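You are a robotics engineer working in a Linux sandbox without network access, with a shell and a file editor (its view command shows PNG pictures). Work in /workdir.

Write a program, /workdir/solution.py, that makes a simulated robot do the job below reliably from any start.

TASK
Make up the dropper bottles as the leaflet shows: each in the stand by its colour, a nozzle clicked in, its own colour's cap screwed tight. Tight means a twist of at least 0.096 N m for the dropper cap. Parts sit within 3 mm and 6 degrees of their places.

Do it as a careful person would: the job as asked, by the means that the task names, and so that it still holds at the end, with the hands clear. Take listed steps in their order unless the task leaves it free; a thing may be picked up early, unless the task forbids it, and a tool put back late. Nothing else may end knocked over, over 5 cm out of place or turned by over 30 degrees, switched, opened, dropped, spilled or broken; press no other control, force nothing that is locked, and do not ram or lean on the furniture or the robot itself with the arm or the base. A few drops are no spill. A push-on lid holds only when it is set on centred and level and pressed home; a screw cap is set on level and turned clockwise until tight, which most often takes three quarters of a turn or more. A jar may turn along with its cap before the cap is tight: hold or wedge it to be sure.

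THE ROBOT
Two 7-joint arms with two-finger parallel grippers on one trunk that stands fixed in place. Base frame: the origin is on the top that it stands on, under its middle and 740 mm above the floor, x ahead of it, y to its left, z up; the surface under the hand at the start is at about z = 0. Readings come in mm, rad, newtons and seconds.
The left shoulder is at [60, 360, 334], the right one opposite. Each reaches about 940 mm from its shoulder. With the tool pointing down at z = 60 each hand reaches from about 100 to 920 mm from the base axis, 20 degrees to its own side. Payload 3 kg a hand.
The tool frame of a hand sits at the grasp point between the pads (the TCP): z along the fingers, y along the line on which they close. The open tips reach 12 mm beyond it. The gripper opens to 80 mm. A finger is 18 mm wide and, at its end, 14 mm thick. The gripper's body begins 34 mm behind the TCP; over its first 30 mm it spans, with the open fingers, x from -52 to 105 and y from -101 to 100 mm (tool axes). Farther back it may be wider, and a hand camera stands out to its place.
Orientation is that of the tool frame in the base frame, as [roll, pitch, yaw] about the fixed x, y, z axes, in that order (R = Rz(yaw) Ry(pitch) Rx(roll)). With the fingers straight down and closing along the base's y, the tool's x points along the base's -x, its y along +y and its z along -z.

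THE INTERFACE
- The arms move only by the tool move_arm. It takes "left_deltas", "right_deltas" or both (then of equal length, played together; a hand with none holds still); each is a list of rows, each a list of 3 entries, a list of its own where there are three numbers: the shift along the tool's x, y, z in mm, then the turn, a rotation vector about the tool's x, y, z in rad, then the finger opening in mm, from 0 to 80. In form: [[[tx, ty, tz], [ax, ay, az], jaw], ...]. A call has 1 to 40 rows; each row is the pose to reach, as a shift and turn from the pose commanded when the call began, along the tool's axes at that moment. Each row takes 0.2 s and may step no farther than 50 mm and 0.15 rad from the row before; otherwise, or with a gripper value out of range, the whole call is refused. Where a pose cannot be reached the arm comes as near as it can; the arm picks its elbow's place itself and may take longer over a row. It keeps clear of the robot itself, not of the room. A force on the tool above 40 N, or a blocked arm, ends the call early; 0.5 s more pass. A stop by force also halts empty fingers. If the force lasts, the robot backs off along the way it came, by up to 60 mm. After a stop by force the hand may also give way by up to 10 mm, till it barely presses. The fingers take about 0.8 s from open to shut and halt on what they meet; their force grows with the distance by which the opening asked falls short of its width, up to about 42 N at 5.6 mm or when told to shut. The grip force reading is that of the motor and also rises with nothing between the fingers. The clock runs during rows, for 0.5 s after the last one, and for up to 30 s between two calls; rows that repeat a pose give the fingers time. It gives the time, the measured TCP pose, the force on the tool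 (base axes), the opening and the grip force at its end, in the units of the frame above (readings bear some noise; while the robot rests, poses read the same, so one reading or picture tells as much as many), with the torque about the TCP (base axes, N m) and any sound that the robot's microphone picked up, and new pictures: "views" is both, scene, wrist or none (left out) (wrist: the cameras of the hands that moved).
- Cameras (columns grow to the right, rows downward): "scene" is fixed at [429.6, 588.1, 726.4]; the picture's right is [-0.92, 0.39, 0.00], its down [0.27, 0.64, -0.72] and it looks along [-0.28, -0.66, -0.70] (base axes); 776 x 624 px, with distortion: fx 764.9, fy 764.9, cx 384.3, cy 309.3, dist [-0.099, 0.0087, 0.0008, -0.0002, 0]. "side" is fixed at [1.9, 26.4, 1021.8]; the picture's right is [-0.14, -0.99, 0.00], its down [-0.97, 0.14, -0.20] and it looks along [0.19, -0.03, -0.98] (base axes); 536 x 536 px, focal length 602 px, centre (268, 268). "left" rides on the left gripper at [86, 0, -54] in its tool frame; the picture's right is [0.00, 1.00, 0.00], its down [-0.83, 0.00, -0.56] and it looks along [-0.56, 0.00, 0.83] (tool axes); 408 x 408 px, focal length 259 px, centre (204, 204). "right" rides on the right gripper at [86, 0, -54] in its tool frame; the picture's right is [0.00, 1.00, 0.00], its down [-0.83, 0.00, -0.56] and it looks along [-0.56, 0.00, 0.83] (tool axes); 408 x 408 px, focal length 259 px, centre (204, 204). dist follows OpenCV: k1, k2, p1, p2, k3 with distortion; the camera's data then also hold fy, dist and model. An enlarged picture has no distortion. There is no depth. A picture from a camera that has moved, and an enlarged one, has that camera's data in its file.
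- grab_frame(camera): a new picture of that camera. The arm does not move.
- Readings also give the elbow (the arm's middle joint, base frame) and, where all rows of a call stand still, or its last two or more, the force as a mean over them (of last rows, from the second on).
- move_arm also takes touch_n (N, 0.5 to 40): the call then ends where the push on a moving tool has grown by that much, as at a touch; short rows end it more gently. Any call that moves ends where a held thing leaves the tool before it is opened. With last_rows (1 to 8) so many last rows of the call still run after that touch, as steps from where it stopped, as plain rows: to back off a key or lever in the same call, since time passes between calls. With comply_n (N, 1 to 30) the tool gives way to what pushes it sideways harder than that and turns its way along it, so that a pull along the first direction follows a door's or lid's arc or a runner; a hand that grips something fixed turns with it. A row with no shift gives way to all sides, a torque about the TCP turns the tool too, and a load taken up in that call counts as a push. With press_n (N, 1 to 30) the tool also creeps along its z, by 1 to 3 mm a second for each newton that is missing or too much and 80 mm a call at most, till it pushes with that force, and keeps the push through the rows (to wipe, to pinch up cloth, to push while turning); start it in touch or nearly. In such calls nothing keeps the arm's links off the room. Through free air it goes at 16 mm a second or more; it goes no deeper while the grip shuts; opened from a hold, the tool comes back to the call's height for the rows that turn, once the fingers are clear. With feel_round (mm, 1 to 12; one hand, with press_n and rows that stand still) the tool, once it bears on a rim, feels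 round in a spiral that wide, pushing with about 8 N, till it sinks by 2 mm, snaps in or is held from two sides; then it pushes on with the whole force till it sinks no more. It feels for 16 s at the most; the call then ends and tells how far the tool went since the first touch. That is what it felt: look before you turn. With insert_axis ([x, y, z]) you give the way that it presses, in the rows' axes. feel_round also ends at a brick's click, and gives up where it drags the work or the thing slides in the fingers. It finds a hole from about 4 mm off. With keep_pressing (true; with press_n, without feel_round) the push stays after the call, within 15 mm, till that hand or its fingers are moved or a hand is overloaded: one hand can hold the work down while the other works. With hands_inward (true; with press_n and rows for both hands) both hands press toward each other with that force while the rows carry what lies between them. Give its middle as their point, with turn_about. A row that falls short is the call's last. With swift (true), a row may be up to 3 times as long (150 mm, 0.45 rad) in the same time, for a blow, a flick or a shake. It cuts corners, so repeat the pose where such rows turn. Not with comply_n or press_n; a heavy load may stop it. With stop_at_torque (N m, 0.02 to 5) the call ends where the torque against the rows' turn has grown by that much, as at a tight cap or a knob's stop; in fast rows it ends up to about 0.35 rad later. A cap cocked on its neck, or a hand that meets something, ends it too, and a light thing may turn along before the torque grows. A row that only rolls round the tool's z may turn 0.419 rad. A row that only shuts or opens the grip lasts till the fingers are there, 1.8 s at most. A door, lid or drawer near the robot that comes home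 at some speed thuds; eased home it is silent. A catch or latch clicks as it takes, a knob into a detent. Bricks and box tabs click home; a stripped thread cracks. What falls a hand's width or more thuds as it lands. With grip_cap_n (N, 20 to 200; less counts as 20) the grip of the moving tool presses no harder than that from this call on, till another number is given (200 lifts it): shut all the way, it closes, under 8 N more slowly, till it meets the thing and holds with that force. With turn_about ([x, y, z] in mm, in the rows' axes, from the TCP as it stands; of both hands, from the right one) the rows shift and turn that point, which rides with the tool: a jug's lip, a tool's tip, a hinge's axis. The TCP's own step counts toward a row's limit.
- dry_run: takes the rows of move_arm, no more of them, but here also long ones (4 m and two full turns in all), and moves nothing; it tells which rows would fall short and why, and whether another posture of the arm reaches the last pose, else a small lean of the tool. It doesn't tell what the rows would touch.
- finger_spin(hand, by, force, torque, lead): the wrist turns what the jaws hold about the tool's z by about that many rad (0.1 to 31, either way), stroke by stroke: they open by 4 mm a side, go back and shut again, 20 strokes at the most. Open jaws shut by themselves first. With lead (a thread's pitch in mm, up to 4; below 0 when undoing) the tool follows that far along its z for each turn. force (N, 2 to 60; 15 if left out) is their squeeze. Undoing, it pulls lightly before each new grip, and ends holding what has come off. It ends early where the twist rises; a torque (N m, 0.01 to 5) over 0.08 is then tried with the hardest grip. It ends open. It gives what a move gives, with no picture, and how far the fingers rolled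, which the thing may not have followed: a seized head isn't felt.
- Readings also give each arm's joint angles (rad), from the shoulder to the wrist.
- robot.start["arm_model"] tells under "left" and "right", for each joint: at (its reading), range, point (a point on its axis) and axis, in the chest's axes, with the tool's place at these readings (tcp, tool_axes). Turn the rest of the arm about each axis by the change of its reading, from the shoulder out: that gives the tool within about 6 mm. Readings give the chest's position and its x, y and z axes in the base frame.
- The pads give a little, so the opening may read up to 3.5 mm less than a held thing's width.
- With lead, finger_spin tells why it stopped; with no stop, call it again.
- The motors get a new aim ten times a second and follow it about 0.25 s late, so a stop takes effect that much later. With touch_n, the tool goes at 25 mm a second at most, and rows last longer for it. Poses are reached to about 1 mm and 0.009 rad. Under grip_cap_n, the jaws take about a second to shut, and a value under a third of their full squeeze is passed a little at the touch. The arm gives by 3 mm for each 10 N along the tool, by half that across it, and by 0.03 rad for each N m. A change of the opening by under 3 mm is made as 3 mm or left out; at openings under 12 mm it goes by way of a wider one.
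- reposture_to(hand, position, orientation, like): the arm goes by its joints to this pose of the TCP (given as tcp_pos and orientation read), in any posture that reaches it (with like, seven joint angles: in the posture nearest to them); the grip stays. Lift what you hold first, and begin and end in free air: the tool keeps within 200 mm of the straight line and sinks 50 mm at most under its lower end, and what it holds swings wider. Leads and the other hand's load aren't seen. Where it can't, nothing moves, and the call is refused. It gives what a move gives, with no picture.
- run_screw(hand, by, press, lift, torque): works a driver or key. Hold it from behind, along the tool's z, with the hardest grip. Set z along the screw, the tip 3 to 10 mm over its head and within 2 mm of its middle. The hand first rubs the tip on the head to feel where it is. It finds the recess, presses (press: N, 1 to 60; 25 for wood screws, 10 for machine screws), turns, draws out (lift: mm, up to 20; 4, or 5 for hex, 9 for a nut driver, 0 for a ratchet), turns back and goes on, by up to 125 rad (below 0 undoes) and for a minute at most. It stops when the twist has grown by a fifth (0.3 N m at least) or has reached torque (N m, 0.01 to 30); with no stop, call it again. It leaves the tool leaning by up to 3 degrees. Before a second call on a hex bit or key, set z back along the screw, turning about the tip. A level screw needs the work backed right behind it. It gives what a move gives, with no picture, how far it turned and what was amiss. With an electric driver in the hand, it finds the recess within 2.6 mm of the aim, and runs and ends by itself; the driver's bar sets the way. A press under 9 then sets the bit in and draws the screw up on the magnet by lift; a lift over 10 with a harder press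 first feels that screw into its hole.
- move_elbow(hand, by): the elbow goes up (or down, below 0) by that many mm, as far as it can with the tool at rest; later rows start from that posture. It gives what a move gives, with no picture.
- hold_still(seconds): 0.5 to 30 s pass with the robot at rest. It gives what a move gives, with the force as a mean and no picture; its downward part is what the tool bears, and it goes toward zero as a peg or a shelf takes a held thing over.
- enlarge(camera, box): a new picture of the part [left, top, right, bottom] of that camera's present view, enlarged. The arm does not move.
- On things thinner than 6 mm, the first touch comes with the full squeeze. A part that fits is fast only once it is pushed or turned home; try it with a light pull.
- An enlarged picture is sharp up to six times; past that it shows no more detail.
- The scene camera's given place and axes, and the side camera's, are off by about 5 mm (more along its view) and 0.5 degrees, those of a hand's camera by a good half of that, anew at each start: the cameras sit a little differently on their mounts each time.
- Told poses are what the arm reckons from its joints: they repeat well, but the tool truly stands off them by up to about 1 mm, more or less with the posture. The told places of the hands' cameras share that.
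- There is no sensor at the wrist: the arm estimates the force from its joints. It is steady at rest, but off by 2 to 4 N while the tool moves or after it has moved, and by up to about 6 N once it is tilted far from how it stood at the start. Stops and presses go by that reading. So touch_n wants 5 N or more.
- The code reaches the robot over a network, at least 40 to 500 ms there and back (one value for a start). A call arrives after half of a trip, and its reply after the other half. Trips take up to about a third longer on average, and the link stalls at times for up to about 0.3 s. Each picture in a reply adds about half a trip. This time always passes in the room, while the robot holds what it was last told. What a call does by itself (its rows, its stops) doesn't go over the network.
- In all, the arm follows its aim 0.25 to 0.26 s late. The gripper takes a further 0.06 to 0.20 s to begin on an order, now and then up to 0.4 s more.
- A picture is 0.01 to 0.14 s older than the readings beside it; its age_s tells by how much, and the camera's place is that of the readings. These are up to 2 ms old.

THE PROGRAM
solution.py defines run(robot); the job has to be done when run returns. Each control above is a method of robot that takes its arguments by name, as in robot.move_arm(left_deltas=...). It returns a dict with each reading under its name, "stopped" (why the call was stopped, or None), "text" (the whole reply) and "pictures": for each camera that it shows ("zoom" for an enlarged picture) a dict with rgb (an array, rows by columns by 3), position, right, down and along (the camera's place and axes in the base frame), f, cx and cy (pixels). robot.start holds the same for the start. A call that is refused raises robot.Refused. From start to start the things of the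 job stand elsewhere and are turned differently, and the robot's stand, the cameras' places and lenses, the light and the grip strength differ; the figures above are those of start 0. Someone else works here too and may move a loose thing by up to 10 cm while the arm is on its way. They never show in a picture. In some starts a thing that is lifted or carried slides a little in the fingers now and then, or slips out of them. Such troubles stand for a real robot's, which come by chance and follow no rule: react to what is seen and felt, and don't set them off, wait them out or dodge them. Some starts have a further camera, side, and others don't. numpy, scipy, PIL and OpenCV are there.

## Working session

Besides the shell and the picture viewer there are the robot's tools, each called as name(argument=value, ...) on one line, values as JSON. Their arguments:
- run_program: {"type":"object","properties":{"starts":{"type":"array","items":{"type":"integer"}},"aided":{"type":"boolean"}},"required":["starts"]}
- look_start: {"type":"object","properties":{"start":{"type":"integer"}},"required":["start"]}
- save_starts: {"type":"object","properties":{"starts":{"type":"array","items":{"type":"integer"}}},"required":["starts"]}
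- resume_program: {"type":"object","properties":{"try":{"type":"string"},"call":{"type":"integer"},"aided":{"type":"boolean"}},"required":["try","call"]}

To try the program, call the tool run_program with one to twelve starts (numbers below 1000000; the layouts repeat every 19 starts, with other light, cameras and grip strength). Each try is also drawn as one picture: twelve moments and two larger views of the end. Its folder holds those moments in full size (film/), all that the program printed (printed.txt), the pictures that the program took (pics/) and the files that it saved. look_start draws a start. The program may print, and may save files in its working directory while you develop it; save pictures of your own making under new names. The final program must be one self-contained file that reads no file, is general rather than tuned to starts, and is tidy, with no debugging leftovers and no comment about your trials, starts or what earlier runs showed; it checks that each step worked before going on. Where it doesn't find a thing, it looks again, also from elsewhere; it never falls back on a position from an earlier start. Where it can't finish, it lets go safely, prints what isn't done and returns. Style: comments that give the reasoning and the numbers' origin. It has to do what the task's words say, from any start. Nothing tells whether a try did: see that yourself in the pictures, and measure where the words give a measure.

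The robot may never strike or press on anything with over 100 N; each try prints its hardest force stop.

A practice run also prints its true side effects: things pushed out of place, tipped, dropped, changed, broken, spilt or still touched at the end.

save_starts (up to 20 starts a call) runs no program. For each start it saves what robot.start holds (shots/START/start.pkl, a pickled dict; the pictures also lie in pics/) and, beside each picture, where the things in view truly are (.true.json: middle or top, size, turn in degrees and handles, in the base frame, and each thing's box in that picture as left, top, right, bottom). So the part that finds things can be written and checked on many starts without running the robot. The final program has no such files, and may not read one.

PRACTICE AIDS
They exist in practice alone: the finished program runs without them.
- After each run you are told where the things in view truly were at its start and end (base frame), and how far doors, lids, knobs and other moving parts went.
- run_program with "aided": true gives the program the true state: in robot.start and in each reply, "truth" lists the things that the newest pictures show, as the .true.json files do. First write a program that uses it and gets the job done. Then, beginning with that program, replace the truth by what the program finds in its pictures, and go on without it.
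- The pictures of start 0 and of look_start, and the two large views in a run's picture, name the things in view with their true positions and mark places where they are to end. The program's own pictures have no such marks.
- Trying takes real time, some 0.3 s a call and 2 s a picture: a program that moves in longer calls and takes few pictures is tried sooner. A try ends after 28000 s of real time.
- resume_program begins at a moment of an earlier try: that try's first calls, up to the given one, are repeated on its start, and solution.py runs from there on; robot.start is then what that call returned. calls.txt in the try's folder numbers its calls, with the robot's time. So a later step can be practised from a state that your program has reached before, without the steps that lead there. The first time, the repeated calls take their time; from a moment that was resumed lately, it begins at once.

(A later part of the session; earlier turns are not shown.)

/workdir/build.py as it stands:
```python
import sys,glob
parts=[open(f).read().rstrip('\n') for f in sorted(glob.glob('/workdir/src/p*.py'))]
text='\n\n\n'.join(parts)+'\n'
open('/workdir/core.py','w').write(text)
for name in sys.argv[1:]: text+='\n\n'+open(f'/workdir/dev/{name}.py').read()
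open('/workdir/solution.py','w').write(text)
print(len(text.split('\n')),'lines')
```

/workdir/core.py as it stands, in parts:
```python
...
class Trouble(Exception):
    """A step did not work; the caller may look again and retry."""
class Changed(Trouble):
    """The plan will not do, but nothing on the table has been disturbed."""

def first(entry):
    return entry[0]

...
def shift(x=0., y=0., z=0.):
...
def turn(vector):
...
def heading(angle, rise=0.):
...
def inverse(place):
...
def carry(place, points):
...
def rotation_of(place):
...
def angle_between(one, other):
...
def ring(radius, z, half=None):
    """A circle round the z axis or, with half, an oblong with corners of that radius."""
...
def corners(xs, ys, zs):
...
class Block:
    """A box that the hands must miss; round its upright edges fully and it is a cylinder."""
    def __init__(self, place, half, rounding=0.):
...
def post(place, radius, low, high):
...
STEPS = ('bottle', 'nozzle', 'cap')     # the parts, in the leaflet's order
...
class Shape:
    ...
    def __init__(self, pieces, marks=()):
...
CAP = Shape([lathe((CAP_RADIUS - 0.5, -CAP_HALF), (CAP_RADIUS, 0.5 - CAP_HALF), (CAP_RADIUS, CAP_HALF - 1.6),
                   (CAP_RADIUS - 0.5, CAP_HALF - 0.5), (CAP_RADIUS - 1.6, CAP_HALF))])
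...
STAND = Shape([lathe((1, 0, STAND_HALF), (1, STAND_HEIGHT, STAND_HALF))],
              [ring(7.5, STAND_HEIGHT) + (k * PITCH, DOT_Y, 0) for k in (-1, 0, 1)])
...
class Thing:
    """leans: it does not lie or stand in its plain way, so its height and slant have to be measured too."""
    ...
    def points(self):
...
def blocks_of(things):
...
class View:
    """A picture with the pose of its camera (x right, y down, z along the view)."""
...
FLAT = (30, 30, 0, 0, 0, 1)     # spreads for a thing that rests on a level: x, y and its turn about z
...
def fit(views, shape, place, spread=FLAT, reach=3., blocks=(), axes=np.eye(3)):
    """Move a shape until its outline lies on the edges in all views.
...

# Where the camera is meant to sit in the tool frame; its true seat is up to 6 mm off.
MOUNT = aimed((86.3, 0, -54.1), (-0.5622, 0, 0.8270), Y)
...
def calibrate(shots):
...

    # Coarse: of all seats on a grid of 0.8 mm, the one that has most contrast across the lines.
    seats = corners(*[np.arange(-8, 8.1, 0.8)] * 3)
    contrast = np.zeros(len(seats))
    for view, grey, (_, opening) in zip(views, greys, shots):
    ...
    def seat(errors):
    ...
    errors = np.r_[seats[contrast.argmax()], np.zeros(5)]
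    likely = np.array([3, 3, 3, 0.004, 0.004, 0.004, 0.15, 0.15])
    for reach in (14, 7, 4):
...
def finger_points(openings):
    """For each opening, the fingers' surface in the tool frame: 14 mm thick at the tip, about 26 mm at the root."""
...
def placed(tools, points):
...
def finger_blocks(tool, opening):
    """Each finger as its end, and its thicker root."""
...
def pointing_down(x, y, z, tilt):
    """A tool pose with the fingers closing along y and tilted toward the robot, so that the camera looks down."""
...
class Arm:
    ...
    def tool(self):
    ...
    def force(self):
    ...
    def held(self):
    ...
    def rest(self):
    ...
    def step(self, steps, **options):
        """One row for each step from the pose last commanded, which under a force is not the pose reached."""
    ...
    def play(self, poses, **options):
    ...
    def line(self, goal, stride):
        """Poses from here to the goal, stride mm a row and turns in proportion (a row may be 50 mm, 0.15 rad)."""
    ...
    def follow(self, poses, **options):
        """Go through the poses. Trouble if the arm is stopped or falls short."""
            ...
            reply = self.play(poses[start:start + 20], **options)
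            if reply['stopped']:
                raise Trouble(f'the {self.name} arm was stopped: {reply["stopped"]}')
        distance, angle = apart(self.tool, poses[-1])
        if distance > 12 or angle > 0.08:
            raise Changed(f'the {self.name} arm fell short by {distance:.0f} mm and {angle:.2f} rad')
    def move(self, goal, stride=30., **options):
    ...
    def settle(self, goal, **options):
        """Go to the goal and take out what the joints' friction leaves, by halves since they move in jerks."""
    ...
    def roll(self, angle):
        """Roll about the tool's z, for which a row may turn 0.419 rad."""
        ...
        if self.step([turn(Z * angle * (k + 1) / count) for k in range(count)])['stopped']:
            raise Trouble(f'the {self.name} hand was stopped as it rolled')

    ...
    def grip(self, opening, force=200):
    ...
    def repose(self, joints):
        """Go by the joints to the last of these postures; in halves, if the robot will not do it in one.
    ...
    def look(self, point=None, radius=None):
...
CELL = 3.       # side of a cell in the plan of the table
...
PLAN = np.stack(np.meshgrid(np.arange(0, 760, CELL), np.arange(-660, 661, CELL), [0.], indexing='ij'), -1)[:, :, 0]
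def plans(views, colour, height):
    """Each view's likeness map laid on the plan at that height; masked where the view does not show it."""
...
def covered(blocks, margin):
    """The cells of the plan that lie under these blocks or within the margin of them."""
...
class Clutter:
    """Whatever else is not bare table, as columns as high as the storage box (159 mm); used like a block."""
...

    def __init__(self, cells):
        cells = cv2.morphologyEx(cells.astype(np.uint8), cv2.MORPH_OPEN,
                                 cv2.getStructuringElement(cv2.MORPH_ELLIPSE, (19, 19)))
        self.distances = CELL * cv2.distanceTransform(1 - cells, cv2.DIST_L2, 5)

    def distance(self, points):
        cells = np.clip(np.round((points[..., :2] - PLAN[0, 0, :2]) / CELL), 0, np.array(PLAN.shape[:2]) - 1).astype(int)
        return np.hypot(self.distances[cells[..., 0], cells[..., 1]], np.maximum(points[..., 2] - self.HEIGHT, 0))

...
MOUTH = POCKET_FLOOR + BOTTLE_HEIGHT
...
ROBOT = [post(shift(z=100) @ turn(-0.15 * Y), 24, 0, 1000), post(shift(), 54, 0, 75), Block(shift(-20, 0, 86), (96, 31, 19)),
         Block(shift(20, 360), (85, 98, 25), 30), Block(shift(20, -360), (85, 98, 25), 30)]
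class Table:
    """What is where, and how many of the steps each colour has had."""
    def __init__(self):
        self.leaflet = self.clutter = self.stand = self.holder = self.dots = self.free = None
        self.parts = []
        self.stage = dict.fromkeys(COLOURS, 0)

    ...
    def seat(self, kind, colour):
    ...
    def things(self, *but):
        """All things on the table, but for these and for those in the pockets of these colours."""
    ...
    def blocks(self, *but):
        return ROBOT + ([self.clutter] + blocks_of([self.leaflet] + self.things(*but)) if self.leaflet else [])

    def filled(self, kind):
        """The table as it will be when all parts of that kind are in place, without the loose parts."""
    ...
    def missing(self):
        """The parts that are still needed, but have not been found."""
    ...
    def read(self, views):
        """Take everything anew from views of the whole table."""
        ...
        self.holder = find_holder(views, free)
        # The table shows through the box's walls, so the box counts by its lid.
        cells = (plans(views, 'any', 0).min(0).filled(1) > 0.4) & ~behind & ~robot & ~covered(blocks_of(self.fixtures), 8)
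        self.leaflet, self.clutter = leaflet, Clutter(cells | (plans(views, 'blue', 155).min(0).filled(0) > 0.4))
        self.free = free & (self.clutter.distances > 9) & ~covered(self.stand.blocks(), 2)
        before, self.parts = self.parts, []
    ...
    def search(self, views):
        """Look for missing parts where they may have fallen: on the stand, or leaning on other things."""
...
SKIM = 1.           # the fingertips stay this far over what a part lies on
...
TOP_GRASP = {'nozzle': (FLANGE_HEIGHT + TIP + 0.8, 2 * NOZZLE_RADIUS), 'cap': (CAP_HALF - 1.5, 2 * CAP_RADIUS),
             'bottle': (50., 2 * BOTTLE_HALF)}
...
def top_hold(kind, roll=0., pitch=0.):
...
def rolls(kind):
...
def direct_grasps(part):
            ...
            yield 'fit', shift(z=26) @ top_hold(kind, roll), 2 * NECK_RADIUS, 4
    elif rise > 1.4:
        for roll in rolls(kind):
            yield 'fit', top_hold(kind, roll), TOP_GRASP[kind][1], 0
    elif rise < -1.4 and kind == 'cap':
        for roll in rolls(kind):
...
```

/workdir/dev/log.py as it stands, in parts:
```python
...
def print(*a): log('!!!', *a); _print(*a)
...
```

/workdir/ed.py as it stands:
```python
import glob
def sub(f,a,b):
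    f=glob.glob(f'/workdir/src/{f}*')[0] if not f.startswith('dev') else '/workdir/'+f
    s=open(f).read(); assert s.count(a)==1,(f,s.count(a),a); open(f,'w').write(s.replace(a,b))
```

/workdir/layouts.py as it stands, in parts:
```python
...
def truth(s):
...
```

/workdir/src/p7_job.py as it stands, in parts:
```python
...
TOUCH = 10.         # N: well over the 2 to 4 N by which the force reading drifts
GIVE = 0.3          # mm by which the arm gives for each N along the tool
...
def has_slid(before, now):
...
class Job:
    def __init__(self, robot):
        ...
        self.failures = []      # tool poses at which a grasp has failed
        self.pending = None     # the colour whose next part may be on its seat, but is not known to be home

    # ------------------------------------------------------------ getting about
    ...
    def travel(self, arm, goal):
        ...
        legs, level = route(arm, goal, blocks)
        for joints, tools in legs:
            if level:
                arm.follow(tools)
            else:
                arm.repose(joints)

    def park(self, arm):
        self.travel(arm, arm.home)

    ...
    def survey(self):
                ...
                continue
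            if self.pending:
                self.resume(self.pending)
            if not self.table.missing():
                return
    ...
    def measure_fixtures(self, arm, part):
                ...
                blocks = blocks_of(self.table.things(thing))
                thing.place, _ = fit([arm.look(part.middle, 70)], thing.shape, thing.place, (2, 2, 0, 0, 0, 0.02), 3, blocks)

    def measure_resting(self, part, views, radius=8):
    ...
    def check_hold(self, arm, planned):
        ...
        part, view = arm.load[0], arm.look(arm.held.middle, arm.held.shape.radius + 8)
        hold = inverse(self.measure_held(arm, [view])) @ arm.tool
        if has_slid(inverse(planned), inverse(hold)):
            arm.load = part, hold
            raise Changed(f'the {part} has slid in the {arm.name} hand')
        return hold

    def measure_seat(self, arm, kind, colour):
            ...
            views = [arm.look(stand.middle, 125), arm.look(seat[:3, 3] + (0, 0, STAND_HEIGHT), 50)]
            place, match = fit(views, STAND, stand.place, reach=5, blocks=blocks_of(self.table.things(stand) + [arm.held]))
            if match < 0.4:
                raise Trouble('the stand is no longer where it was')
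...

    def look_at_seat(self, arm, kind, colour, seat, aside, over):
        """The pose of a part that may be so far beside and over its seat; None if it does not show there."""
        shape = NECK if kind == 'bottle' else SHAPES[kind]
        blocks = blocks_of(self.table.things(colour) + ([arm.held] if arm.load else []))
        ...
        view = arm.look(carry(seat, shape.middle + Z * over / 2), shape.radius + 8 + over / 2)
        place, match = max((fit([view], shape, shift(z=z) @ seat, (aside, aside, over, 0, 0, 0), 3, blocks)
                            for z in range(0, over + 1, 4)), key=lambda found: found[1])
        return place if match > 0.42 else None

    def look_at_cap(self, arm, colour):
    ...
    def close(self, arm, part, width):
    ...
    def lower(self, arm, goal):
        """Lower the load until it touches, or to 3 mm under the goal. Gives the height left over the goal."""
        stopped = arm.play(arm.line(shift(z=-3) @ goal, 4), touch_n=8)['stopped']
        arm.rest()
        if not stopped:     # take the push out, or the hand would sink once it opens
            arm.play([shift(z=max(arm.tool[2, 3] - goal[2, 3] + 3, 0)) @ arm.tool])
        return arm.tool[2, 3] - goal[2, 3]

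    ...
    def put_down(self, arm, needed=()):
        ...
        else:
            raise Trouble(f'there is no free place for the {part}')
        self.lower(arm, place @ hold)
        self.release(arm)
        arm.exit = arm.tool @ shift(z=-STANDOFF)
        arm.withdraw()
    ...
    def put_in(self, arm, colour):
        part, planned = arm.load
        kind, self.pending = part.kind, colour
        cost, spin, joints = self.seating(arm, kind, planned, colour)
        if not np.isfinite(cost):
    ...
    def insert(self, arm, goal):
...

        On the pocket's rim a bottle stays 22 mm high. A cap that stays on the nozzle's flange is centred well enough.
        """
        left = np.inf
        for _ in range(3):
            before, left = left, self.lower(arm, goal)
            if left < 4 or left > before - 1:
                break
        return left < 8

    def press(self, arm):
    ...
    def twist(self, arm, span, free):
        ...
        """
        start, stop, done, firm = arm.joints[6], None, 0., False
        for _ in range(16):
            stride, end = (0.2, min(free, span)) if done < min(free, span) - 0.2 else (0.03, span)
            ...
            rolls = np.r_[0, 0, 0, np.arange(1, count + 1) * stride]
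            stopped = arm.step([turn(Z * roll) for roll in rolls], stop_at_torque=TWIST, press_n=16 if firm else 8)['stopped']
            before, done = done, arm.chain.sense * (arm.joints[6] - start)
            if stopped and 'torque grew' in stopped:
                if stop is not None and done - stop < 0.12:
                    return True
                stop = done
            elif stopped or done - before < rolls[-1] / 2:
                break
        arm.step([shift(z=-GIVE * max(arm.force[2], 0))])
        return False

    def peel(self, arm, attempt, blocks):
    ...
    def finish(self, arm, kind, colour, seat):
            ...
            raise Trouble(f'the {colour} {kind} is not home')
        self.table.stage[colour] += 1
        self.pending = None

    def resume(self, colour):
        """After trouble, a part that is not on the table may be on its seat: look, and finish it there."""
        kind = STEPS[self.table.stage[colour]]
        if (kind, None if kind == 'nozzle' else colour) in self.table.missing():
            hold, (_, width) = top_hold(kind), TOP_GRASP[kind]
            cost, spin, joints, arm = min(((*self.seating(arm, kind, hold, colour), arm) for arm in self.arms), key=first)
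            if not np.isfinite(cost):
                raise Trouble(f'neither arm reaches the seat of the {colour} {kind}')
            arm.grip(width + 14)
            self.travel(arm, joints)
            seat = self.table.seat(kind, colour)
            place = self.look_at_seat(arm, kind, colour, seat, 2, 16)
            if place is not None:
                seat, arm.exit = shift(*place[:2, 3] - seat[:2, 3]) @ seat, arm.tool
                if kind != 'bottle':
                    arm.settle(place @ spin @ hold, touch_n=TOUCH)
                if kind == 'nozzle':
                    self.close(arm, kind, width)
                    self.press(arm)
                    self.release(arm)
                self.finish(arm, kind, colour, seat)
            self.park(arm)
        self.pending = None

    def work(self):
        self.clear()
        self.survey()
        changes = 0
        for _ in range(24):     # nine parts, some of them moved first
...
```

View /tmp/m.png

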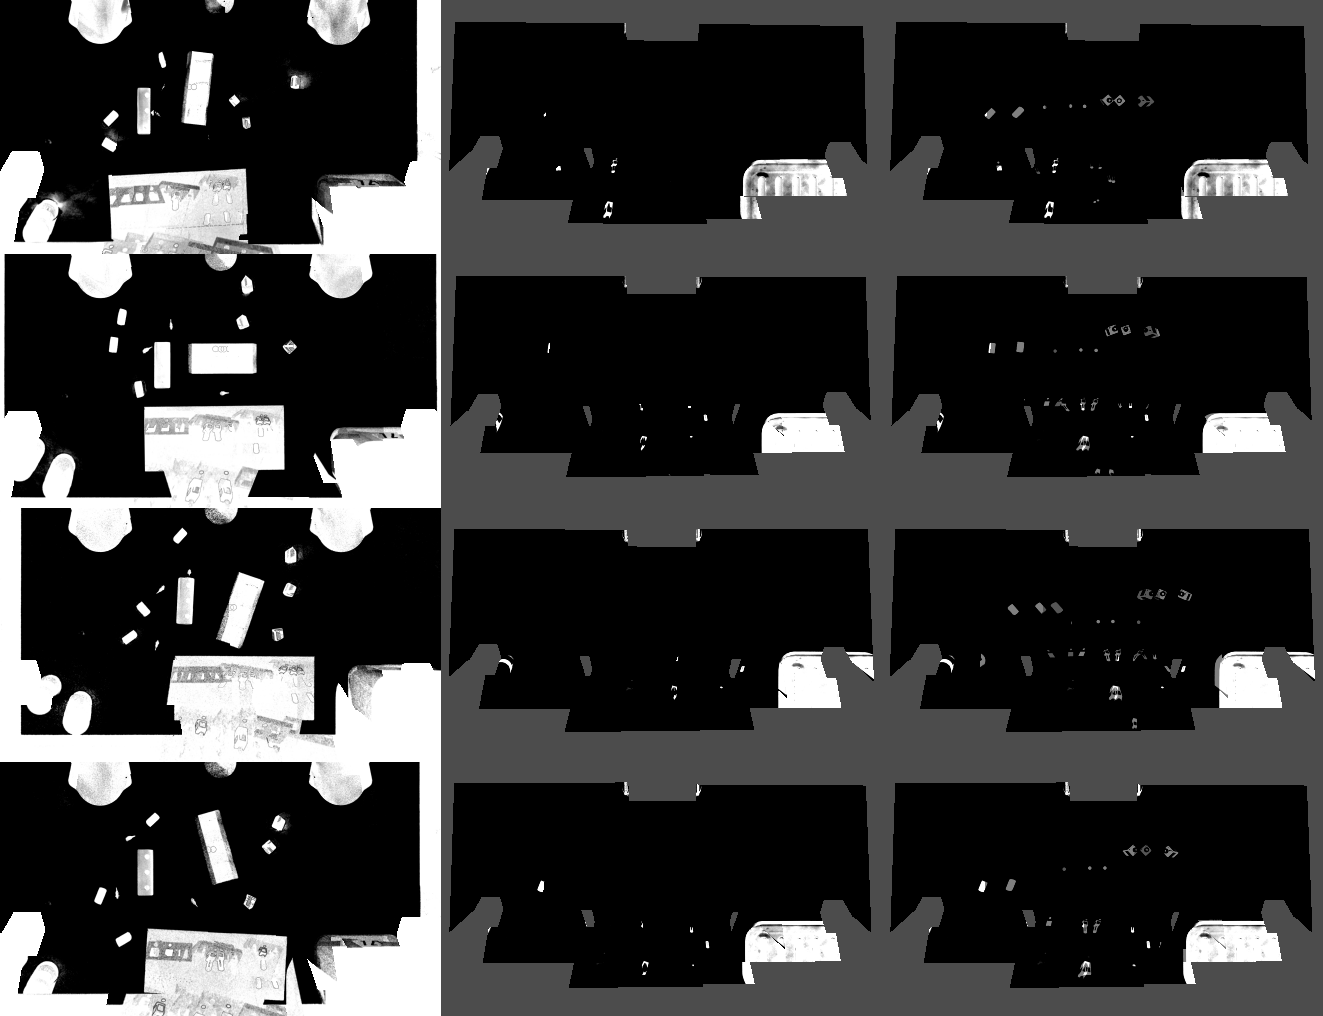

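```bash
cd /workdir && cat > /tmp/e.py <<'E'
from ed import sub
sub('p5', '''    def __init__(self, cells):
        cells = cv2.morphologyEx(cells.astype(np.uint8), cv2.MORPH_OPEN,
                                 cv2.getStructuringElement(cv2.MORPH_ELLIPSE, (19, 19)))
        self.distances = CELL * cv2.distanceTransform(1 - cells, cv2.DIST_L2, 5)

    def distance(self, points):
        cells = np.clip(np.round((points[..., :2] - PLAN[0, 0, :2]) / CELL), 0, np.array(PLAN.shape[:2]) - 1).astype(int)
''', '''    def __init__(self, views, known):
        """known: the cells of things that are accounted for. Patches under 57 mm wide are left out: they are parts."""
        cells = ((plans(views, 'any', 0).min(0).filled(1) > 0.4) & ~known).astype(np.uint8)
        cells = cv2.morphologyEx(cells, cv2.MORPH_OPEN, cv2.getStructuringElement(cv2.MORPH_ELLIPSE, (19, 19)))
        # The table shows through the box's walls, so the box counts by the outline of its lid, glare and all.
        lid = (plans(views, 'blue', self.HEIGHT - 15).min(0).filled(0) > 0.2).astype(np.uint8)
        for patch in cv2.findContours(cv2.dilate(lid, np.ones((5, 5))), cv2.RETR_EXTERNAL, cv2.CHAIN_APPROX_SIMPLE)[0]:
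            if cv2.contourArea(cv2.convexHull(patch)) > (80 / CELL) ** 2:
                cv2.fillConvexPoly(cells, cv2.convexHull(patch), 1)
        self.distances = CELL * cv2.distanceTransform(1 - cells, cv2.DIST_L2, 5)

    def distance(self, points):
        cells = np.round((points[..., :2] - PLAN[0, 0, :2]) / CELL).astype(int).clip(0, np.array(PLAN.shape[:2]) - 1)
''')
sub('p5', '''        # The table shows through the box's walls, so the box counts by its lid.
        cells = (plans(views, 'any', 0).min(0).filled(1) > 0.4) & ~behind & ~robot & ~covered(blocks_of(self.fixtures), 8)
        self.leaflet, self.clutter = leaflet, Clutter(cells | (plans(views, 'blue', 155).min(0).filled(0) > 0.4))
''', '''        self.leaflet, self.clutter = leaflet, Clutter(views, behind | robot | covered(blocks_of(self.fixtures), 8))
''')
E
PYTHONPATH=.:$PYTHONPATH python /tmp/e.py; python build.py log; cat > /tmp/x.py <<'E'
from sv import *
import re,sys,resource
for f in sorted(glob.glob('runs/03[78]_*/survey1.pkl'))[int(sys.argv[1])::2]:
    s=int(re.search(r'start(\d+)',f).group(1)); vs,stage,dots=views_of(f); t0=time.time()
    T=Table(); T.read(vs); t1=time.time()-t0
    out=[]
    for t in truth(s):
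        if t['name'] in('box lid','paint pot'):
            P=shift(*t['centre'][:2])@turn(Z*np.radians(t['yaw']))
            pts=carry(P,ring(22,100,np.array(t['size'][:2])/2) if 'lid' in t['name'] else ring(34,50))
            if 'lid' in t['name']: pts=np.vstack([np.linspace(a,b,8) for a,b in zip(pts,np.roll(pts,1,0))])
            pts=pts[(pts[:,0]<600)&(abs(pts[:,1])<600)]
            if len(pts): out.append((t['name'][-3:],round(float(T.clutter.distance(pts).max()))))
    err=[round(min(np.linalg.norm(p.middle-t['centre']) for t in truth(s) if p.kind in t['name'] and 'stand' not in t['name'] and 'holder' not in t['name']),1) for p in T.parts]
    print(s,out,'missing',T.missing(),'err',max(err),'leans',[str(p) for p in T.parts if p.leans],f'{t1:.0f}s',resource.getrusage(0).ru_maxrss//1000,flush=True)
    pickle.dump(T,open(f'v/world{s}.pkl','wb'))
E
for k in 0 1; do PYTHONPATH=.:$PYTHONPATH python /tmp/x.py $k > /tmp/o$k.txt 2>&1 & done; wait; cat /tmp/o0.txt /tmp/o1.txt
```

```text
2114 lines
12 [('lid', 20)] missing [] err 2.2 leans [] 12s 284
14 [('pot', 6), ('pot', 0), ('lid', 8)] missing [] err 2.8 leans [] 11s 389
16 [('lid', 23), ('pot', 6)] missing [] err 1.5 leans [] 11s 392
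19 [('pot', 3), ('pot', 6), ('lid', 7)] missing [] err 1.7 leans [] 11s 392
23 [('pot', 6), ('pot', 7), ('lid', 32)] missing [] err 2.6 leans ['nozzle'] 12s 398
26 [('pot', 6), ('pot', 6), ('lid', 4)] missing [] err 1.3 leans [] 11s 398
29 [('pot', 4), ('pot', 3), ('lid', 3)] missing [] err 1.3 leans [] 11s 398
33 [('pot', 6), ('pot', 0), ('lid', 17)] missing [] err 2.5 leans [] 12s 401
35 [('lid', 35), ('pot', 6)] missing [] err 1.7 leans [] 12s 409
13 [('lid', 11), ('pot', 7), ('pot', 6)] missing [] err 1.7 leans [] 13s 284
15 [('lid', 55), ('pot', 6)] missing [] err 2.5 leans [] 11s 395
17 [('lid', 8), ('pot', 7)] missing [] err 2.3 leans [] 10s 398
22 [('pot', 4), ('lid', 4), ('pot', 3)] missing [] err 1.7 leans [] 12s 398
24 [('lid', 21), ('pot', 3)] missing [] err 2.1 leans [] 10s 398
27 [('pot', 3), ('pot', 7), ('lid', 23)] missing [] err 2.7 leans [] 12s 400
30 [('pot', 3), ('pot', 3), ('lid', 7)] missing [] err 1.6 leans [] 12s 400
34 [('lid', 52), ('pot', 9)] missing [] err 1.7 leans [] 12s 400
37 [('pot', 3), ('lid', 20), ('pot', 0)] missing [] err 6.2 leans [] 11s 400
```

```bash
cd /workdir && cat > /tmp/x.py <<'E'
from sv import *
ims=[]
for s in (12,16,23,33,35,15,24,27,34,37,13,14):
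    T=pickle.load(open(f'v/world{s}.pkl','rb'))
    im=cv2.merge([(T.clutter.distances<1).astype(np.uint8)*160]*3)
    for t in truth(s):
        if t['name']=='box lid':
            P=shift(*t['centre'][:2])@turn(Z*np.radians(t['yaw'])); pts=carry(P,ring(22,100,np.array(t['size'][:2])/2))
            cv2.polylines(im,[((pts[:,[1,0]]-PLAN[0,0,[1,0]])/CELL).astype(np.int32)],True,(0,0,255))
    pts=carry(T.leaflet.place,[(0,-210,0),(0,210,0)]);cv2.polylines(im,[((pts[:,[1,0]]-PLAN[0,0,[1,0]])/CELL).astype(np.int32)],True,(0,255,0))
    cv2.putText(im,str(s),(200,30),0,.7,(255,255,255)); ims.append(im)
    if s==37:
        for p in T.parts: print(p,p.middle,p.axis,min((np.linalg.norm(p.middle-t['centre']),t['centre']) for t in truth(s) if p.kind in t['name']))
cv2.imwrite('/tmp/m.png',np.vstack([np.hstack(ims[k:k+3]) for k in (0,3,6,9)]))
E
PYTHONPATH=.:$PYTHONPATH python /tmp/x.py
```

```text
blue cap [ 352.41 -326.32   12.3 ] [-0.71  0.7   0.  ] (np.float64(1.1389696239717046), [353.0, -327.0, 13.0])
red cap [ 429.75 -330.46   12.34] [0.51 0.86 0.  ] (np.float64(0.8864217162487128), [430.0, -331.0, 13.0])
nozzle [ 263.17 -169.49    6.12] [ 0.82 -0.51 -0.27] (np.float64(0.5524076584351485), [263.0, -170.0, 6.0])
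yellow bottle [365.01  77.    39.28] [ 0. -0.  1.] (np.float64(6.090790173158711), [364.0, 83.0, 39.0])
red bottle [247.88 220.89  39.19] [0.   0.01 1.  ] (np.float64(6.1790637612959625), [247.0, 227.0, 39.0])
blue bottle [302.14  41.65  39.14] [0. 0. 1.] (np.float64(5.471350318798229), [301.0, 47.0, 39.0])
nozzle [404.22 -33.24   5.89] [-0.96 -0.05 -0.27] (np.float64(0.34253075501959285), [404.0, -33.0, 6.0])
nozzle [ 341.74 -178.51    5.89] [ 0.66  0.71 -0.27] (np.float64(0.5589979953261376), [342.0, -179.0, 6.0])
yellow cap [ 179.42 -169.76   12.64] [0.96 0.28 0.  ] (np.float64(1.4157204787332318), [180.0, -171.0, 13.0])
```

View /tmp/m.png

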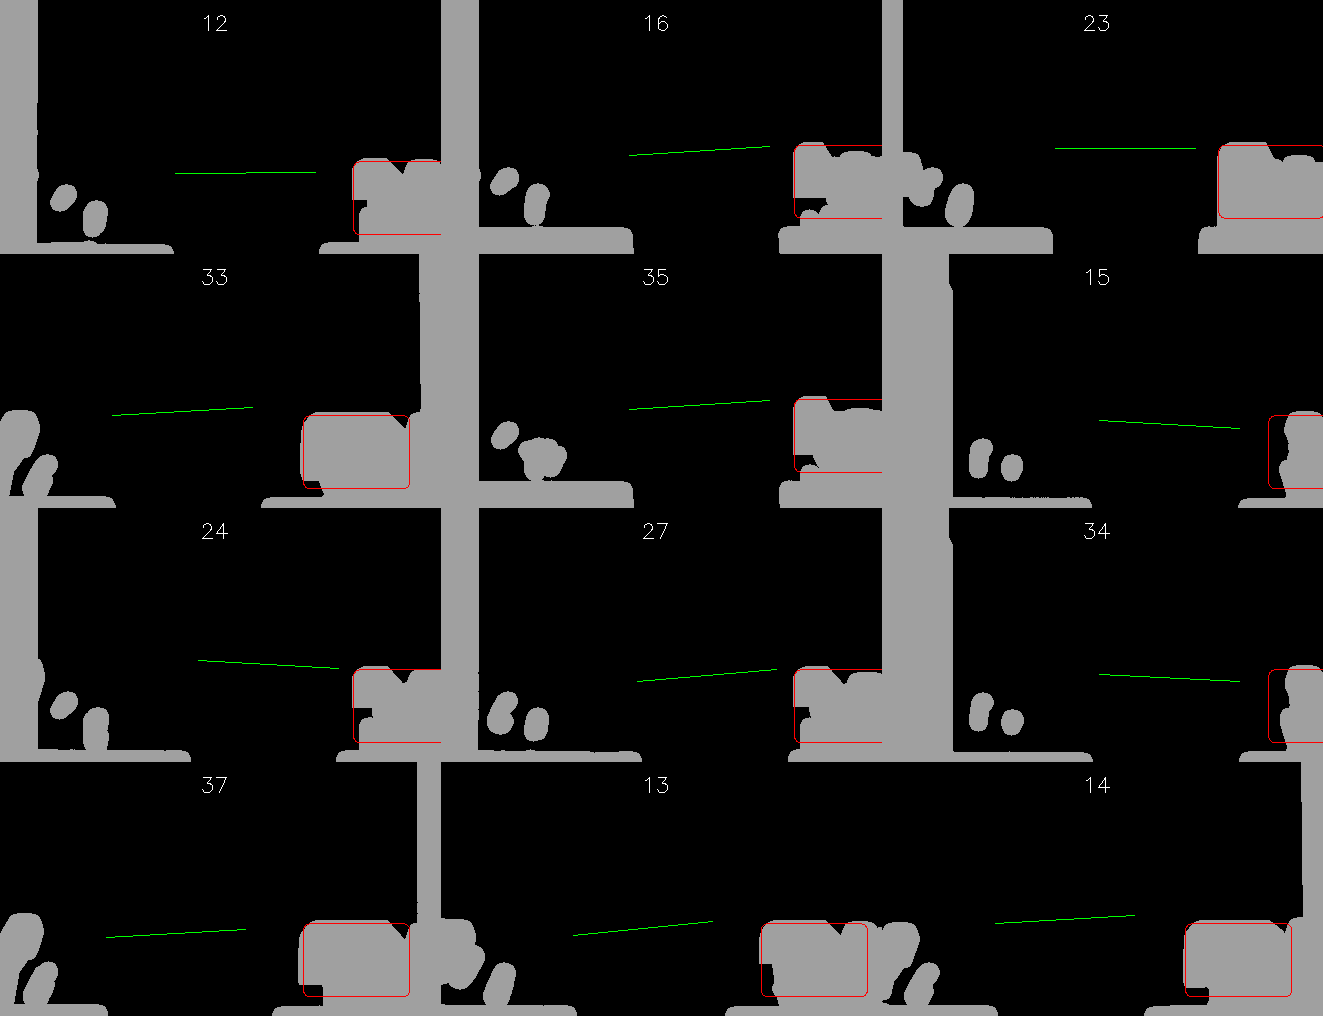

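```bash
cd /workdir && grep -e 'measure_' -e '   table' -e TAKE runs/038_start37/log.txt | head -14 | cut -c1-330; grep -m3 -B6 -A6 '!!!' runs/038_start37/log.txt | cut -c1-260 | head -30;  cat > /tmp/x.py <<'E'
from sv import *
for s in (37,22,23):
    vs,stage,dots=views_of(f'runs/038_start{s}/survey1.pkl')
    for v,(x,y,z,t) in zip(vs,[(350, 360, 400, 0.55), (350, 80, 400, 0.42),(350, -360, 400, 0.55), (350, -80, 400, 0.42)]):
        m=inverse(pointing_down(x,y,z,t))@v.camera
        print(s,m[:3,3]-MOUNT[:3,3],rotation_of(m@inverse(MOUNT))*1000)
E
PYTHONPATH=.:$PYTHONPATH python /tmp/x.py
```

```text
   table ('red', 'yellow', 'blue') [264.76 -67.3 ] ['blue cap [ 352. -326.   12.] ', 'red cap [ 430. -330.   12.] ', 'nozzle [ 263. -169.    6.] ', 'yellow bottle [365.  77.  39.] ', 'red bottle [248. 221.  39.] ', 'blue bottle [302.  42.  39.] ', 'nozzle [404. -33.   6.] ', 'nozzle [ 342. -179.    6.] ', 'yellow cap [ 179. -170
TAKE t=47 real=802 nozzle at [ 263.17 -169.49    6.12] axis [ 0.82 -0.51 -0.27] leans=False left move open=29 cost=0.3
   measure_fixtures holder #1 match=0.74 fits=1 d=[ 2.74 -3.53  0.  ] w=[ 0.    0.   -0.01] at=[ 332.68 -228.35    0.  ]
   measure_resting nozzle #2 match=1.00 fits=1 d=[ 0.88 -0.77  0.05] w=[-0.   -0.   -0.01] at=[ 256.35 -165.32    8.69]
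   measure_resting nozzle #3 match=0.84 fits=1 d=[ 0.04  0.06 -0.29] w=[-0. -0.  0.] at=[ 256.37 -165.28    8.39]
   measure_resting nozzle #4 match=0.65 fits=1 d=[ 0.    0.16 -0.29] w=[-0.   -0.   -0.01] at=[ 256.4  -165.07    8.09]
   close left nozzle w=15.6 
      84.8 l move_arm 3  p=[258.0, -166.1, 53.0] F=[-0.5, 0.1, 0.4] Mz=-0.04 w=15.6  
PUT_DOWN t=86 real=835 left
      87.9 l reposture_to   p=[258.2, -166.8, 129.6] F=[-0.7, 0.2, -0.4] Mz=-0.07 w=15.6  
      90.9 l reposture_to   p=[454.0, 203.3, 129.7] F=[0.3, 0.2, 0.5] Mz=-0.01 w=15.6 DQ=0.11 
      92.6 l reposture_to   p=[456.6, 203.2, 124.6] F=[-1.7, 0.1, 1.1] Mz=-0.12 w=15.6 DQ=0.22 ['stops so far: 1, the hardest at 40 N', 'stopped (left hand): the force on the tool passed its limit at 40 N (the readings are from after the stop); the commanded p
!!! the left arm was stopped: stopped (left hand): the force on the tool passed its limit at 40 N (the readings are from after the stop); the commanded pose is now the measured one; looking again
CLEAR t=93 real=841 ()
PUT_DOWN t=93 real=841 left
      94.2 l reposture_to   p=[459.1, 201.8, 119.3] F=[-0.8, -0.4, 0.7] Mz=0.11 w=15.6 DQ=0.20 ['stops so far: 2, the hardest at 40 N', 'stopped (left hand): the force on the tool passed its limit at 40 N (the readings are from after the stop); the commanded p
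!!! the left arm was stopped: stopped (left hand): the force on the tool passed its limit at 40 N (the readings are from after the stop); the commanded pose is now the measured one; looking again
CLEAR t=94 real=844 ()
PUT_DOWN t=94 real=844 left
      95.8 l reposture_to   p=[463.5, 199.8, 114.5] F=[-0.5, -0.1, 0.5] Mz=0.02 w=15.6 DQ=0.24 ['stops so far: 3, the hardest at 49 N', 'stopped (left hand): the force on the tool passed its limit at 49 N (the readings are from after the stop); the commanded p
!!! the left arm was stopped: stopped (left hand): the force on the tool passed its limit at 49 N (the readings are from after the stop); the commanded pose is now the measured one; looking again
CLEAR t=96 real=847 ()
PUT_DOWN t=96 real=847 left
      97.3 l reposture_to   p=[463.4, 200.0, 113.8] F=[-0.8, -0.3, 0.5] Mz=0.19 w=15.6 DQ=0.26 ['stops so far: 4, the hardest at 49 N', 'stopped (left hand): the force on the tool passed its limit at 40 N (the readings are from after the stop); the commanded p
!!! the left arm was stopped: stopped (left hand): the force on the tool passed its limit at 40 N (the readings are from after the stop); the commanded pose is now the measured one; looking again
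CLEAR t=97 real=850 ()
PUT_DOWN t=97 real=850 left
37 [-5.99  1.04  9.58] [ 2.83  0.34 11.42]
37 [-5.9   1.64  9.43] [ 4.47 -4.67 10.44]
37 [-0.98 -1.91 -3.23] [1.33 0.17 4.2 ]
37 [-1.04 -2.28 -3.07] [ 0.7  -1.82  6.12]
22 [-2.46  0.47  0.66] [3.   2.27 1.88]
22 [-2.35  0.21 -0.27] [-1.62  6.27  2.98]
22 [ 1.54 -0.34 -0.24] [ 1.72 -2.32 -0.93]
22 [ 1.67 -0.24 -0.03] [ 4.2  -5.32 -0.18]
23 [ 2.49  0.6  -2.71] [-1.27  1.06 -4.07]
23 [ 2.64  1.01 -2.9 ] [ 2.84  0.07 -2.17]
23 [ 1.85  1.27 -5.91] [5.05 0.16 4.86]
23 [ 1.99  2.12 -6.32] [7.83 3.17 6.89]
```

```bash
cd /workdir && cat > /tmp/e.py <<'E'
from ed import sub
sub('p5', '''        cells = ((plans(views, 'any', 0).min(0).filled(1) > 0.4) & ~known).astype(np.uint8)
        cells = cv2.morphologyEx(cells, cv2.MORPH_OPEN, cv2.getStructuringElement(cv2.MORPH_ELLIPSE, (19, 19)))
        # The table shows through the box's walls, so the box counts by the outline of its lid, glare and all.
        lid = (plans(views, 'blue', self.HEIGHT - 15).min(0).filled(0) > 0.2).astype(np.uint8)
        for patch in cv2.findContours(cv2.dilate(lid, np.ones((5, 5))), cv2.RETR_EXTERNAL, cv2.CHAIN_APPROX_SIMPLE)[0]:
''', '''        lid = plans(views, 'blue', self.HEIGHT - 15).min(0)
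        unseen = np.ma.getmaskarray(lid) & (PLAN[..., 0] > 400)
        cells = ((plans(views, 'any', 0).min(0).filled(1) > 0.4) & ~known | unseen).astype(np.uint8)
        cells = cv2.morphologyEx(cells, cv2.MORPH_OPEN, cv2.getStructuringElement(cv2.MORPH_ELLIPSE, (19, 19)))
        # The table shows through the box's walls, so the box counts by the outline of its lid, glare and all.
        lid = cv2.dilate((lid.filled(0) > 0.2).astype(np.uint8), np.ones((5, 5)))
        for patch in cv2.findContours(lid, cv2.RETR_EXTERNAL, cv2.CHAIN_APPROX_SIMPLE)[0]:
''')
sub('p5', '''        self.parts = []
        self.stage''', '''        self.parts, self.bumps = [], []
        self.stage''')
sub('p5', '''        return ROBOT + ([self.clutter] + blocks_of([self.leaflet] + self.things(*but)) if self.leaflet else [])
''', '''        seen = [self.clutter] + blocks_of([self.leaflet] + self.things(*but)) if self.leaflet else []
        return ROBOT + self.bumps + seen
''')
sub('p3', "its true seat is up to 6 mm off.", "its true seat is some mm off, most along its view.")
sub('p3', '''    # Coarse: of all seats on a grid of 0.8 mm, the one that has most contrast across the lines.
    seats = corners(*[np.arange(-8, 8.1, 0.8)] * 3)
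''', '''    # Coarse: of all seats on a grid, the one that has most contrast across the lines.
    seats = corners(*[np.arange(-9, 9.1, 0.75)] * 3) * (1, 1, 2) @ MOUNT[:3, :3].T
''')
sub('p3', "likely = np.array([3, 3, 3, 0.004,", "likely = np.array([4, 3, 4, 0.004,")
sub('p6', '''    elif rise > 1.4:
''', '''    elif rise > 1.1:
''')
sub('p6', "    elif rise < -1.4 and kind == 'cap':", "    elif rise < -1.1 and kind == 'cap':")
sub('p7', '''        self.pending = None     # the colour whose next part may be on its seat, but is not known to be home
''', '''        self.pending = set()    # the colours whose next part may be on its seat, but is not known to be home
''')
sub('p7', '''        for joints, tools in legs:
            if level:
                arm.follow(tools)
            else:
                arm.repose(joints)
''', '''        for joints, tools in legs:
            try:
                arm.follow(tools) if level else arm.repose(joints)
            except Stopped:     # something unseen is there: go back, and keep away from now on
                self.table.bumps.append(post(arm.tool, 5, -5, 5))
                arm.follow(tools[np.abs(joints - arm.joints).sum(1).argmin()::-1])
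                raise
''')
sub('p0', '''def first(entry):''', '''class Stopped(Trouble):
    """An arm has met something."""


def first(entry):''')
sub('p4', '''            if reply['stopped']:
                raise Trouble(f'the {self.name} arm was stopped: {reply["stopped"]}')
        distance''', '''            if reply['stopped']:
                raise Stopped(f'the {self.name} arm was stopped: {reply["stopped"]}')
        distance''')
sub('p4', '''        if reply['stopped']:
            raise Trouble(f'the {self.name} arm was stopped: {reply["stopped"]}')

    def fingers''', '''        if reply['stopped']:
            raise Stopped(f'the {self.name} arm was stopped: {reply["stopped"]}')

    def fingers''')
sub('p4', "raise Trouble(f'the {self.name} hand was stopped as it rolled')", "raise Stopped(f'the {self.name} hand was stopped as it rolled')")
sub('p7', '''            if self.pending:
                self.resume(self.pending)
''', '''            for colour in sorted(self.pending):
                self.resume(colour)
''')
sub('p7', '''                thing.place, _ = fit([arm.look(part.middle, 70)], thing.shape, thing.place, (2, 2, 0, 0, 0, 0.02), 3, blocks)
''', '''                view = arm.look(part.middle, 70)
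                thing.place, _ = fit([view], thing.shape, thing.place, (3, 3, 0, 0, 0, 0.02), 5, blocks)
''')
sub('p7', '''        hold = inverse(self.measure_held(arm, [view])) @ arm.tool
        if has_slid(inverse(planned), inverse(hold)):
            arm.load = part, hold
            raise Changed(f'the {part} has slid in the {arm.name} hand')
        return hold
''', '''        place, taken = self.measure_held(arm, [view]), arm.tool @ inverse(planned)
        if has_slid(taken, place):
            arm.load = part, inverse(place) @ arm.tool
            raise Changed(f'the {part} has slid in the {arm.name} hand')
        # One view tells depth poorly. It was taken to 0.3 mm, and if it has crept since, then downward.
        spread = (0.2, 0.5, 2, 0.005, 0.006, 0.005) if planned[2, 2] < -0.9 else (1, 0.5, 1, 0.005, 0.01, 0.005)
        place, _ = fit([view], part.shape, taken, spread, 3, finger_blocks(arm.tool, arm.opening), arm.tool[:3, :3])
        return inverse(place) @ arm.tool
''')
sub('p7', '''            place, match = fit(views, STAND, stand.place, reach=5, blocks=blocks_of(self.table.things(stand) + [arm.held]))
''', '''            place, blocks = stand.place, blocks_of(self.table.things(stand) + [arm.held])
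            for reach in (7, 3):
                place, match = fit(views, STAND, place, FLAT, reach, blocks)
''')
sub('p7', '''    def look_at_seat(self, arm, kind, colour, seat, aside, over):
        """The pose of a part that may be so far beside and over its seat; None if it does not show there."""
''', '''    def look_at_seat(self, arm, kind, colour, seat, aside, over, cocked=False):
        """The pose of a part that may be so far beside and over its seat; None if it does not show there.

        A part that has fallen on the neck may sit there cocked by about 0.3 rad; that has to match better.
        """
''')
sub('p7', '''        place, match = max((fit([view], shape, shift(z=z) @ seat, (aside, aside, over, 0, 0, 0), 3, blocks)
                            for z in range(0, over + 1, 4)), key=lambda found: found[1])
        return place if match > 0.42 else None
''', '''        starts = [(shift(z=z) @ seat, 0) for z in range(0, over + 1, 4)]
        if cocked:
            mouth = shift(*seat[:2, 3], MOUTH)
            starts += [(mouth @ turn(0.27 * heading(angle)) @ shift(z=z) @ inverse(mouth) @ seat, 0.1)
                       for angle in np.arange(8) * np.pi / 4 for z in (5, 10)]
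        best = 0, None
        for start, tilt in starts:
            place, match = fit([view], shape, start, (aside, aside, over, tilt, tilt, 0), 3, blocks)
            best = max(best, (match - tilt, place), key=first)
        return best[1] if best[0] > 0.42 else None
''')
sub('p7', '''        stopped = arm.play(arm.line(shift(z=-3) @ goal, 4), touch_n=8)['stopped']
        arm.rest()
        if not stopped:     # take the push out, or the hand would sink once it opens
            arm.play([shift(z=max(arm.tool[2, 3] - goal[2, 3] + 3, 0)) @ arm.tool])
''', '''        depth = np.clip(placed([goal], finger_points(arm.opening))[..., 2].min() - SKIM, 0, 3)
        stopped = arm.play(arm.line(shift(z=-depth) @ goal, 4), touch_n=8)['stopped']
        arm.rest()
        if not stopped:     # take the push out, or the hand would sink once it opens
            arm.play([shift(z=max(arm.tool[2, 3] - goal[2, 3] + depth, 0)) @ arm.tool])
''')
sub('p7', '''        """Lower the load until it touches, or to 3 mm under the goal. Gives the height left over the goal."""''',
          '''        """Lower the load until it touches, to 3 mm under the goal if the fingers can. Gives the height left."""''')
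sub('p7', '''        else:
            raise Trouble(f'there is no free place for the {part}')
        self.lower(arm, place @ hold)
''', '''        else:       # it is set down on whatever is under it
            place = shift(z=-arm.held.lowest) @ arm.held.place
        place = shift(z=max(self.lower(arm, place @ hold), 0)) @ place
''')
sub('p7', '''        kind, self.pending = part.kind, colour
''', '''        kind = part.kind
        self.pending.add(colour)
''')
sub('p7', '''        On the pocket's rim a bottle stays 22 mm high. A cap that stays on the nozzle's flange is centred well enough.
        """
        left = np.inf
        for _ in range(3):
            before, left = left, self.lower(arm, goal)
            if left < 4 or left > before - 1:
                break
        return left < 8
''', '''        A cap has 0.6 mm of play round the nozzle's flange, which is about what the arm errs by. If it stays there,
        5 mm high, it is lifted and tried a little aside; dragged across, it would only tip the bottle.
        """
        for angle in np.arange(6) * 0.8 * np.pi:
            left, aim = np.inf, shift(*0.9 * heading(angle) * (angle > 0)) @ goal
            arm.move(shift(z=arm.tool[2, 3] - goal[2, 3] + 3 * (angle > 0)) @ aim)
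            for _ in range(4):
                before, left = left, self.lower(arm, aim)
                if left < 3.5:
                    return True
                if left > before - 1:
                    break
        return False
''')
sub('p7', '''        start, stop, done, firm = arm.joints[6], None, 0., False
''', '''        start, centre, stop, done, firm, tight = arm.joints[6], arm.tool[:2, 3], -1., 0., False, False
''')
sub('p7', '''            stopped = arm.step([turn(Z * roll) for roll in rolls], stop_at_torque=TWIST, press_n=16 if firm else 8)['stopped']
''', '''            stopped = arm.step([turn(Z * roll) for roll in rolls], stop_at_torque=TWIST,
                               press_n=16 if firm else 8)['stopped']
''')
sub('p7', '''                if stop is not None and done - stop < 0.12:
                    return True
                stop = done
            elif stopped or done - before < rolls[-1] / 2:
                break
        arm.step([shift(z=-GIVE * max(arm.force[2], 0))])
        return False
''', '''                tight, stop = done - stop < 0.12, done
                if tight:
                    break
            elif stopped or done - before < rolls[-1] / 2:
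                break
        # Take the push out, and set the bottle upright again: the hand gives way a little at each stop.
        arm.play([shift(*centre - arm.tool[:2, 3], GIVE * max(arm.force[2], 0)) @ arm.tool])
        return tight
''')
sub('p7', '''        self.table.stage[colour] += 1
        self.pending = None
''', '''        self.table.stage[colour] += 1
        self.pending.remove(colour)
''')
s=open('src/p7_job.py').read()
a=s.index('    def resume(self, colour):'); b=s.index('    def work(self):')
s=s[:a]+'''    def resume(self, colour):
        """After trouble, a part that is not on the table may be on its seat: look, and finish it there."""
        kind = STEPS[self.table.stage[colour]]
        tint = None if kind == 'nozzle' else colour
        if (kind, tint) not in self.table.missing():
            self.pending.remove(colour)
            return
        hold, (_, width), seat = top_hold(kind), TOP_GRASP[kind], self.table.seat(kind, colour)
        cost, spin, joints, arm = min(((*self.seating(arm, kind, hold, colour), arm) for arm in self.arms), key=first)
        if not np.isfinite(cost):
            raise Trouble(f'neither arm reaches the seat of the {colour} {kind}')
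        arm.grip(width + 14)
        self.travel(arm, joints)
        place = self.look_at_seat(arm, kind, colour, seat, 2, 16, kind != 'bottle')
        if place is not None and angle_between(place[:3, 2], Z) > 0.12:     # cocked: it has to come off again
            self.table.parts.append(Thing(kind, place, tint, leans=True))
        elif place is not None:
            seat, arm.exit = shift(*place[:2, 3] - seat[:2, 3]) @ seat, arm.tool
            if kind != 'bottle':
                arm.settle(shift(z=place[2, 3] - seat[2, 3]) @ seat @ spin @ hold, touch_n=TOUCH)
            if kind == 'nozzle':
                self.close(arm, kind, width)
                self.press(arm)
                self.release(arm)
            self.finish(arm, kind, colour, seat)
        self.park(arm)

'''+s[b:]
open('src/p7_job.py','w').write(s)
E
PYTHONPATH=.:$PYTHONPATH python /tmp/e.py; python build.py log; cat > /tmp/x.py <<'E'
from sv import *
def view_of(t):
    png,focal,centre,camera,covers,table=t
    if isinstance(table,list): table=(5*table[0],table[1])
    v=View(dict(rgb=cv2.imdecode(png,1),f=focal,cx=centre[0]+.5,cy=centre[1]+.5),camera,(),table); v.covers=covers; return v
name,kind,vs,start,spread,reach,bl,axes,place,match=pickle.load(open('runs/038_start23/fit073.pkl','rb'))
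view=view_of(vs[0]); blocks=[Block(*b) for b in bl]; seat=start
mouth = shift(*seat[:2, 3], MOUTH)
for angle in np.arange(8) * np.pi / 4:
    for z in (5,10):
        st=mouth @ turn(0.27 * heading(angle)) @ shift(z=z) @ inverse(mouth) @ seat
        p,m=fit([view],CAP,st,(2,2,16,.1,.1,0),3,blocks)
        if m>.5: print(round(angle,1),z,round(m,2),p[:3,3],p[:3,2])
E
PYTHONPATH=.:$PYTHONPATH python /tmp/x.py
```

```text
2151 lines
2.4 5 0.52 [250.68  92.43  94.89] [0.15 0.2  0.97]
2.4 10 0.51 [251.53  93.28  99.69] [0.16 0.14 0.98]
3.1 5 0.92 [247.37  94.81  96.73] [-0.05  0.28  0.96]
3.1 10 0.9 [247.42  94.92  96.93] [-0.05  0.29  0.96]
3.9 5 0.86 [247.28  94.52  96.28] [-0.06  0.28  0.96]
```

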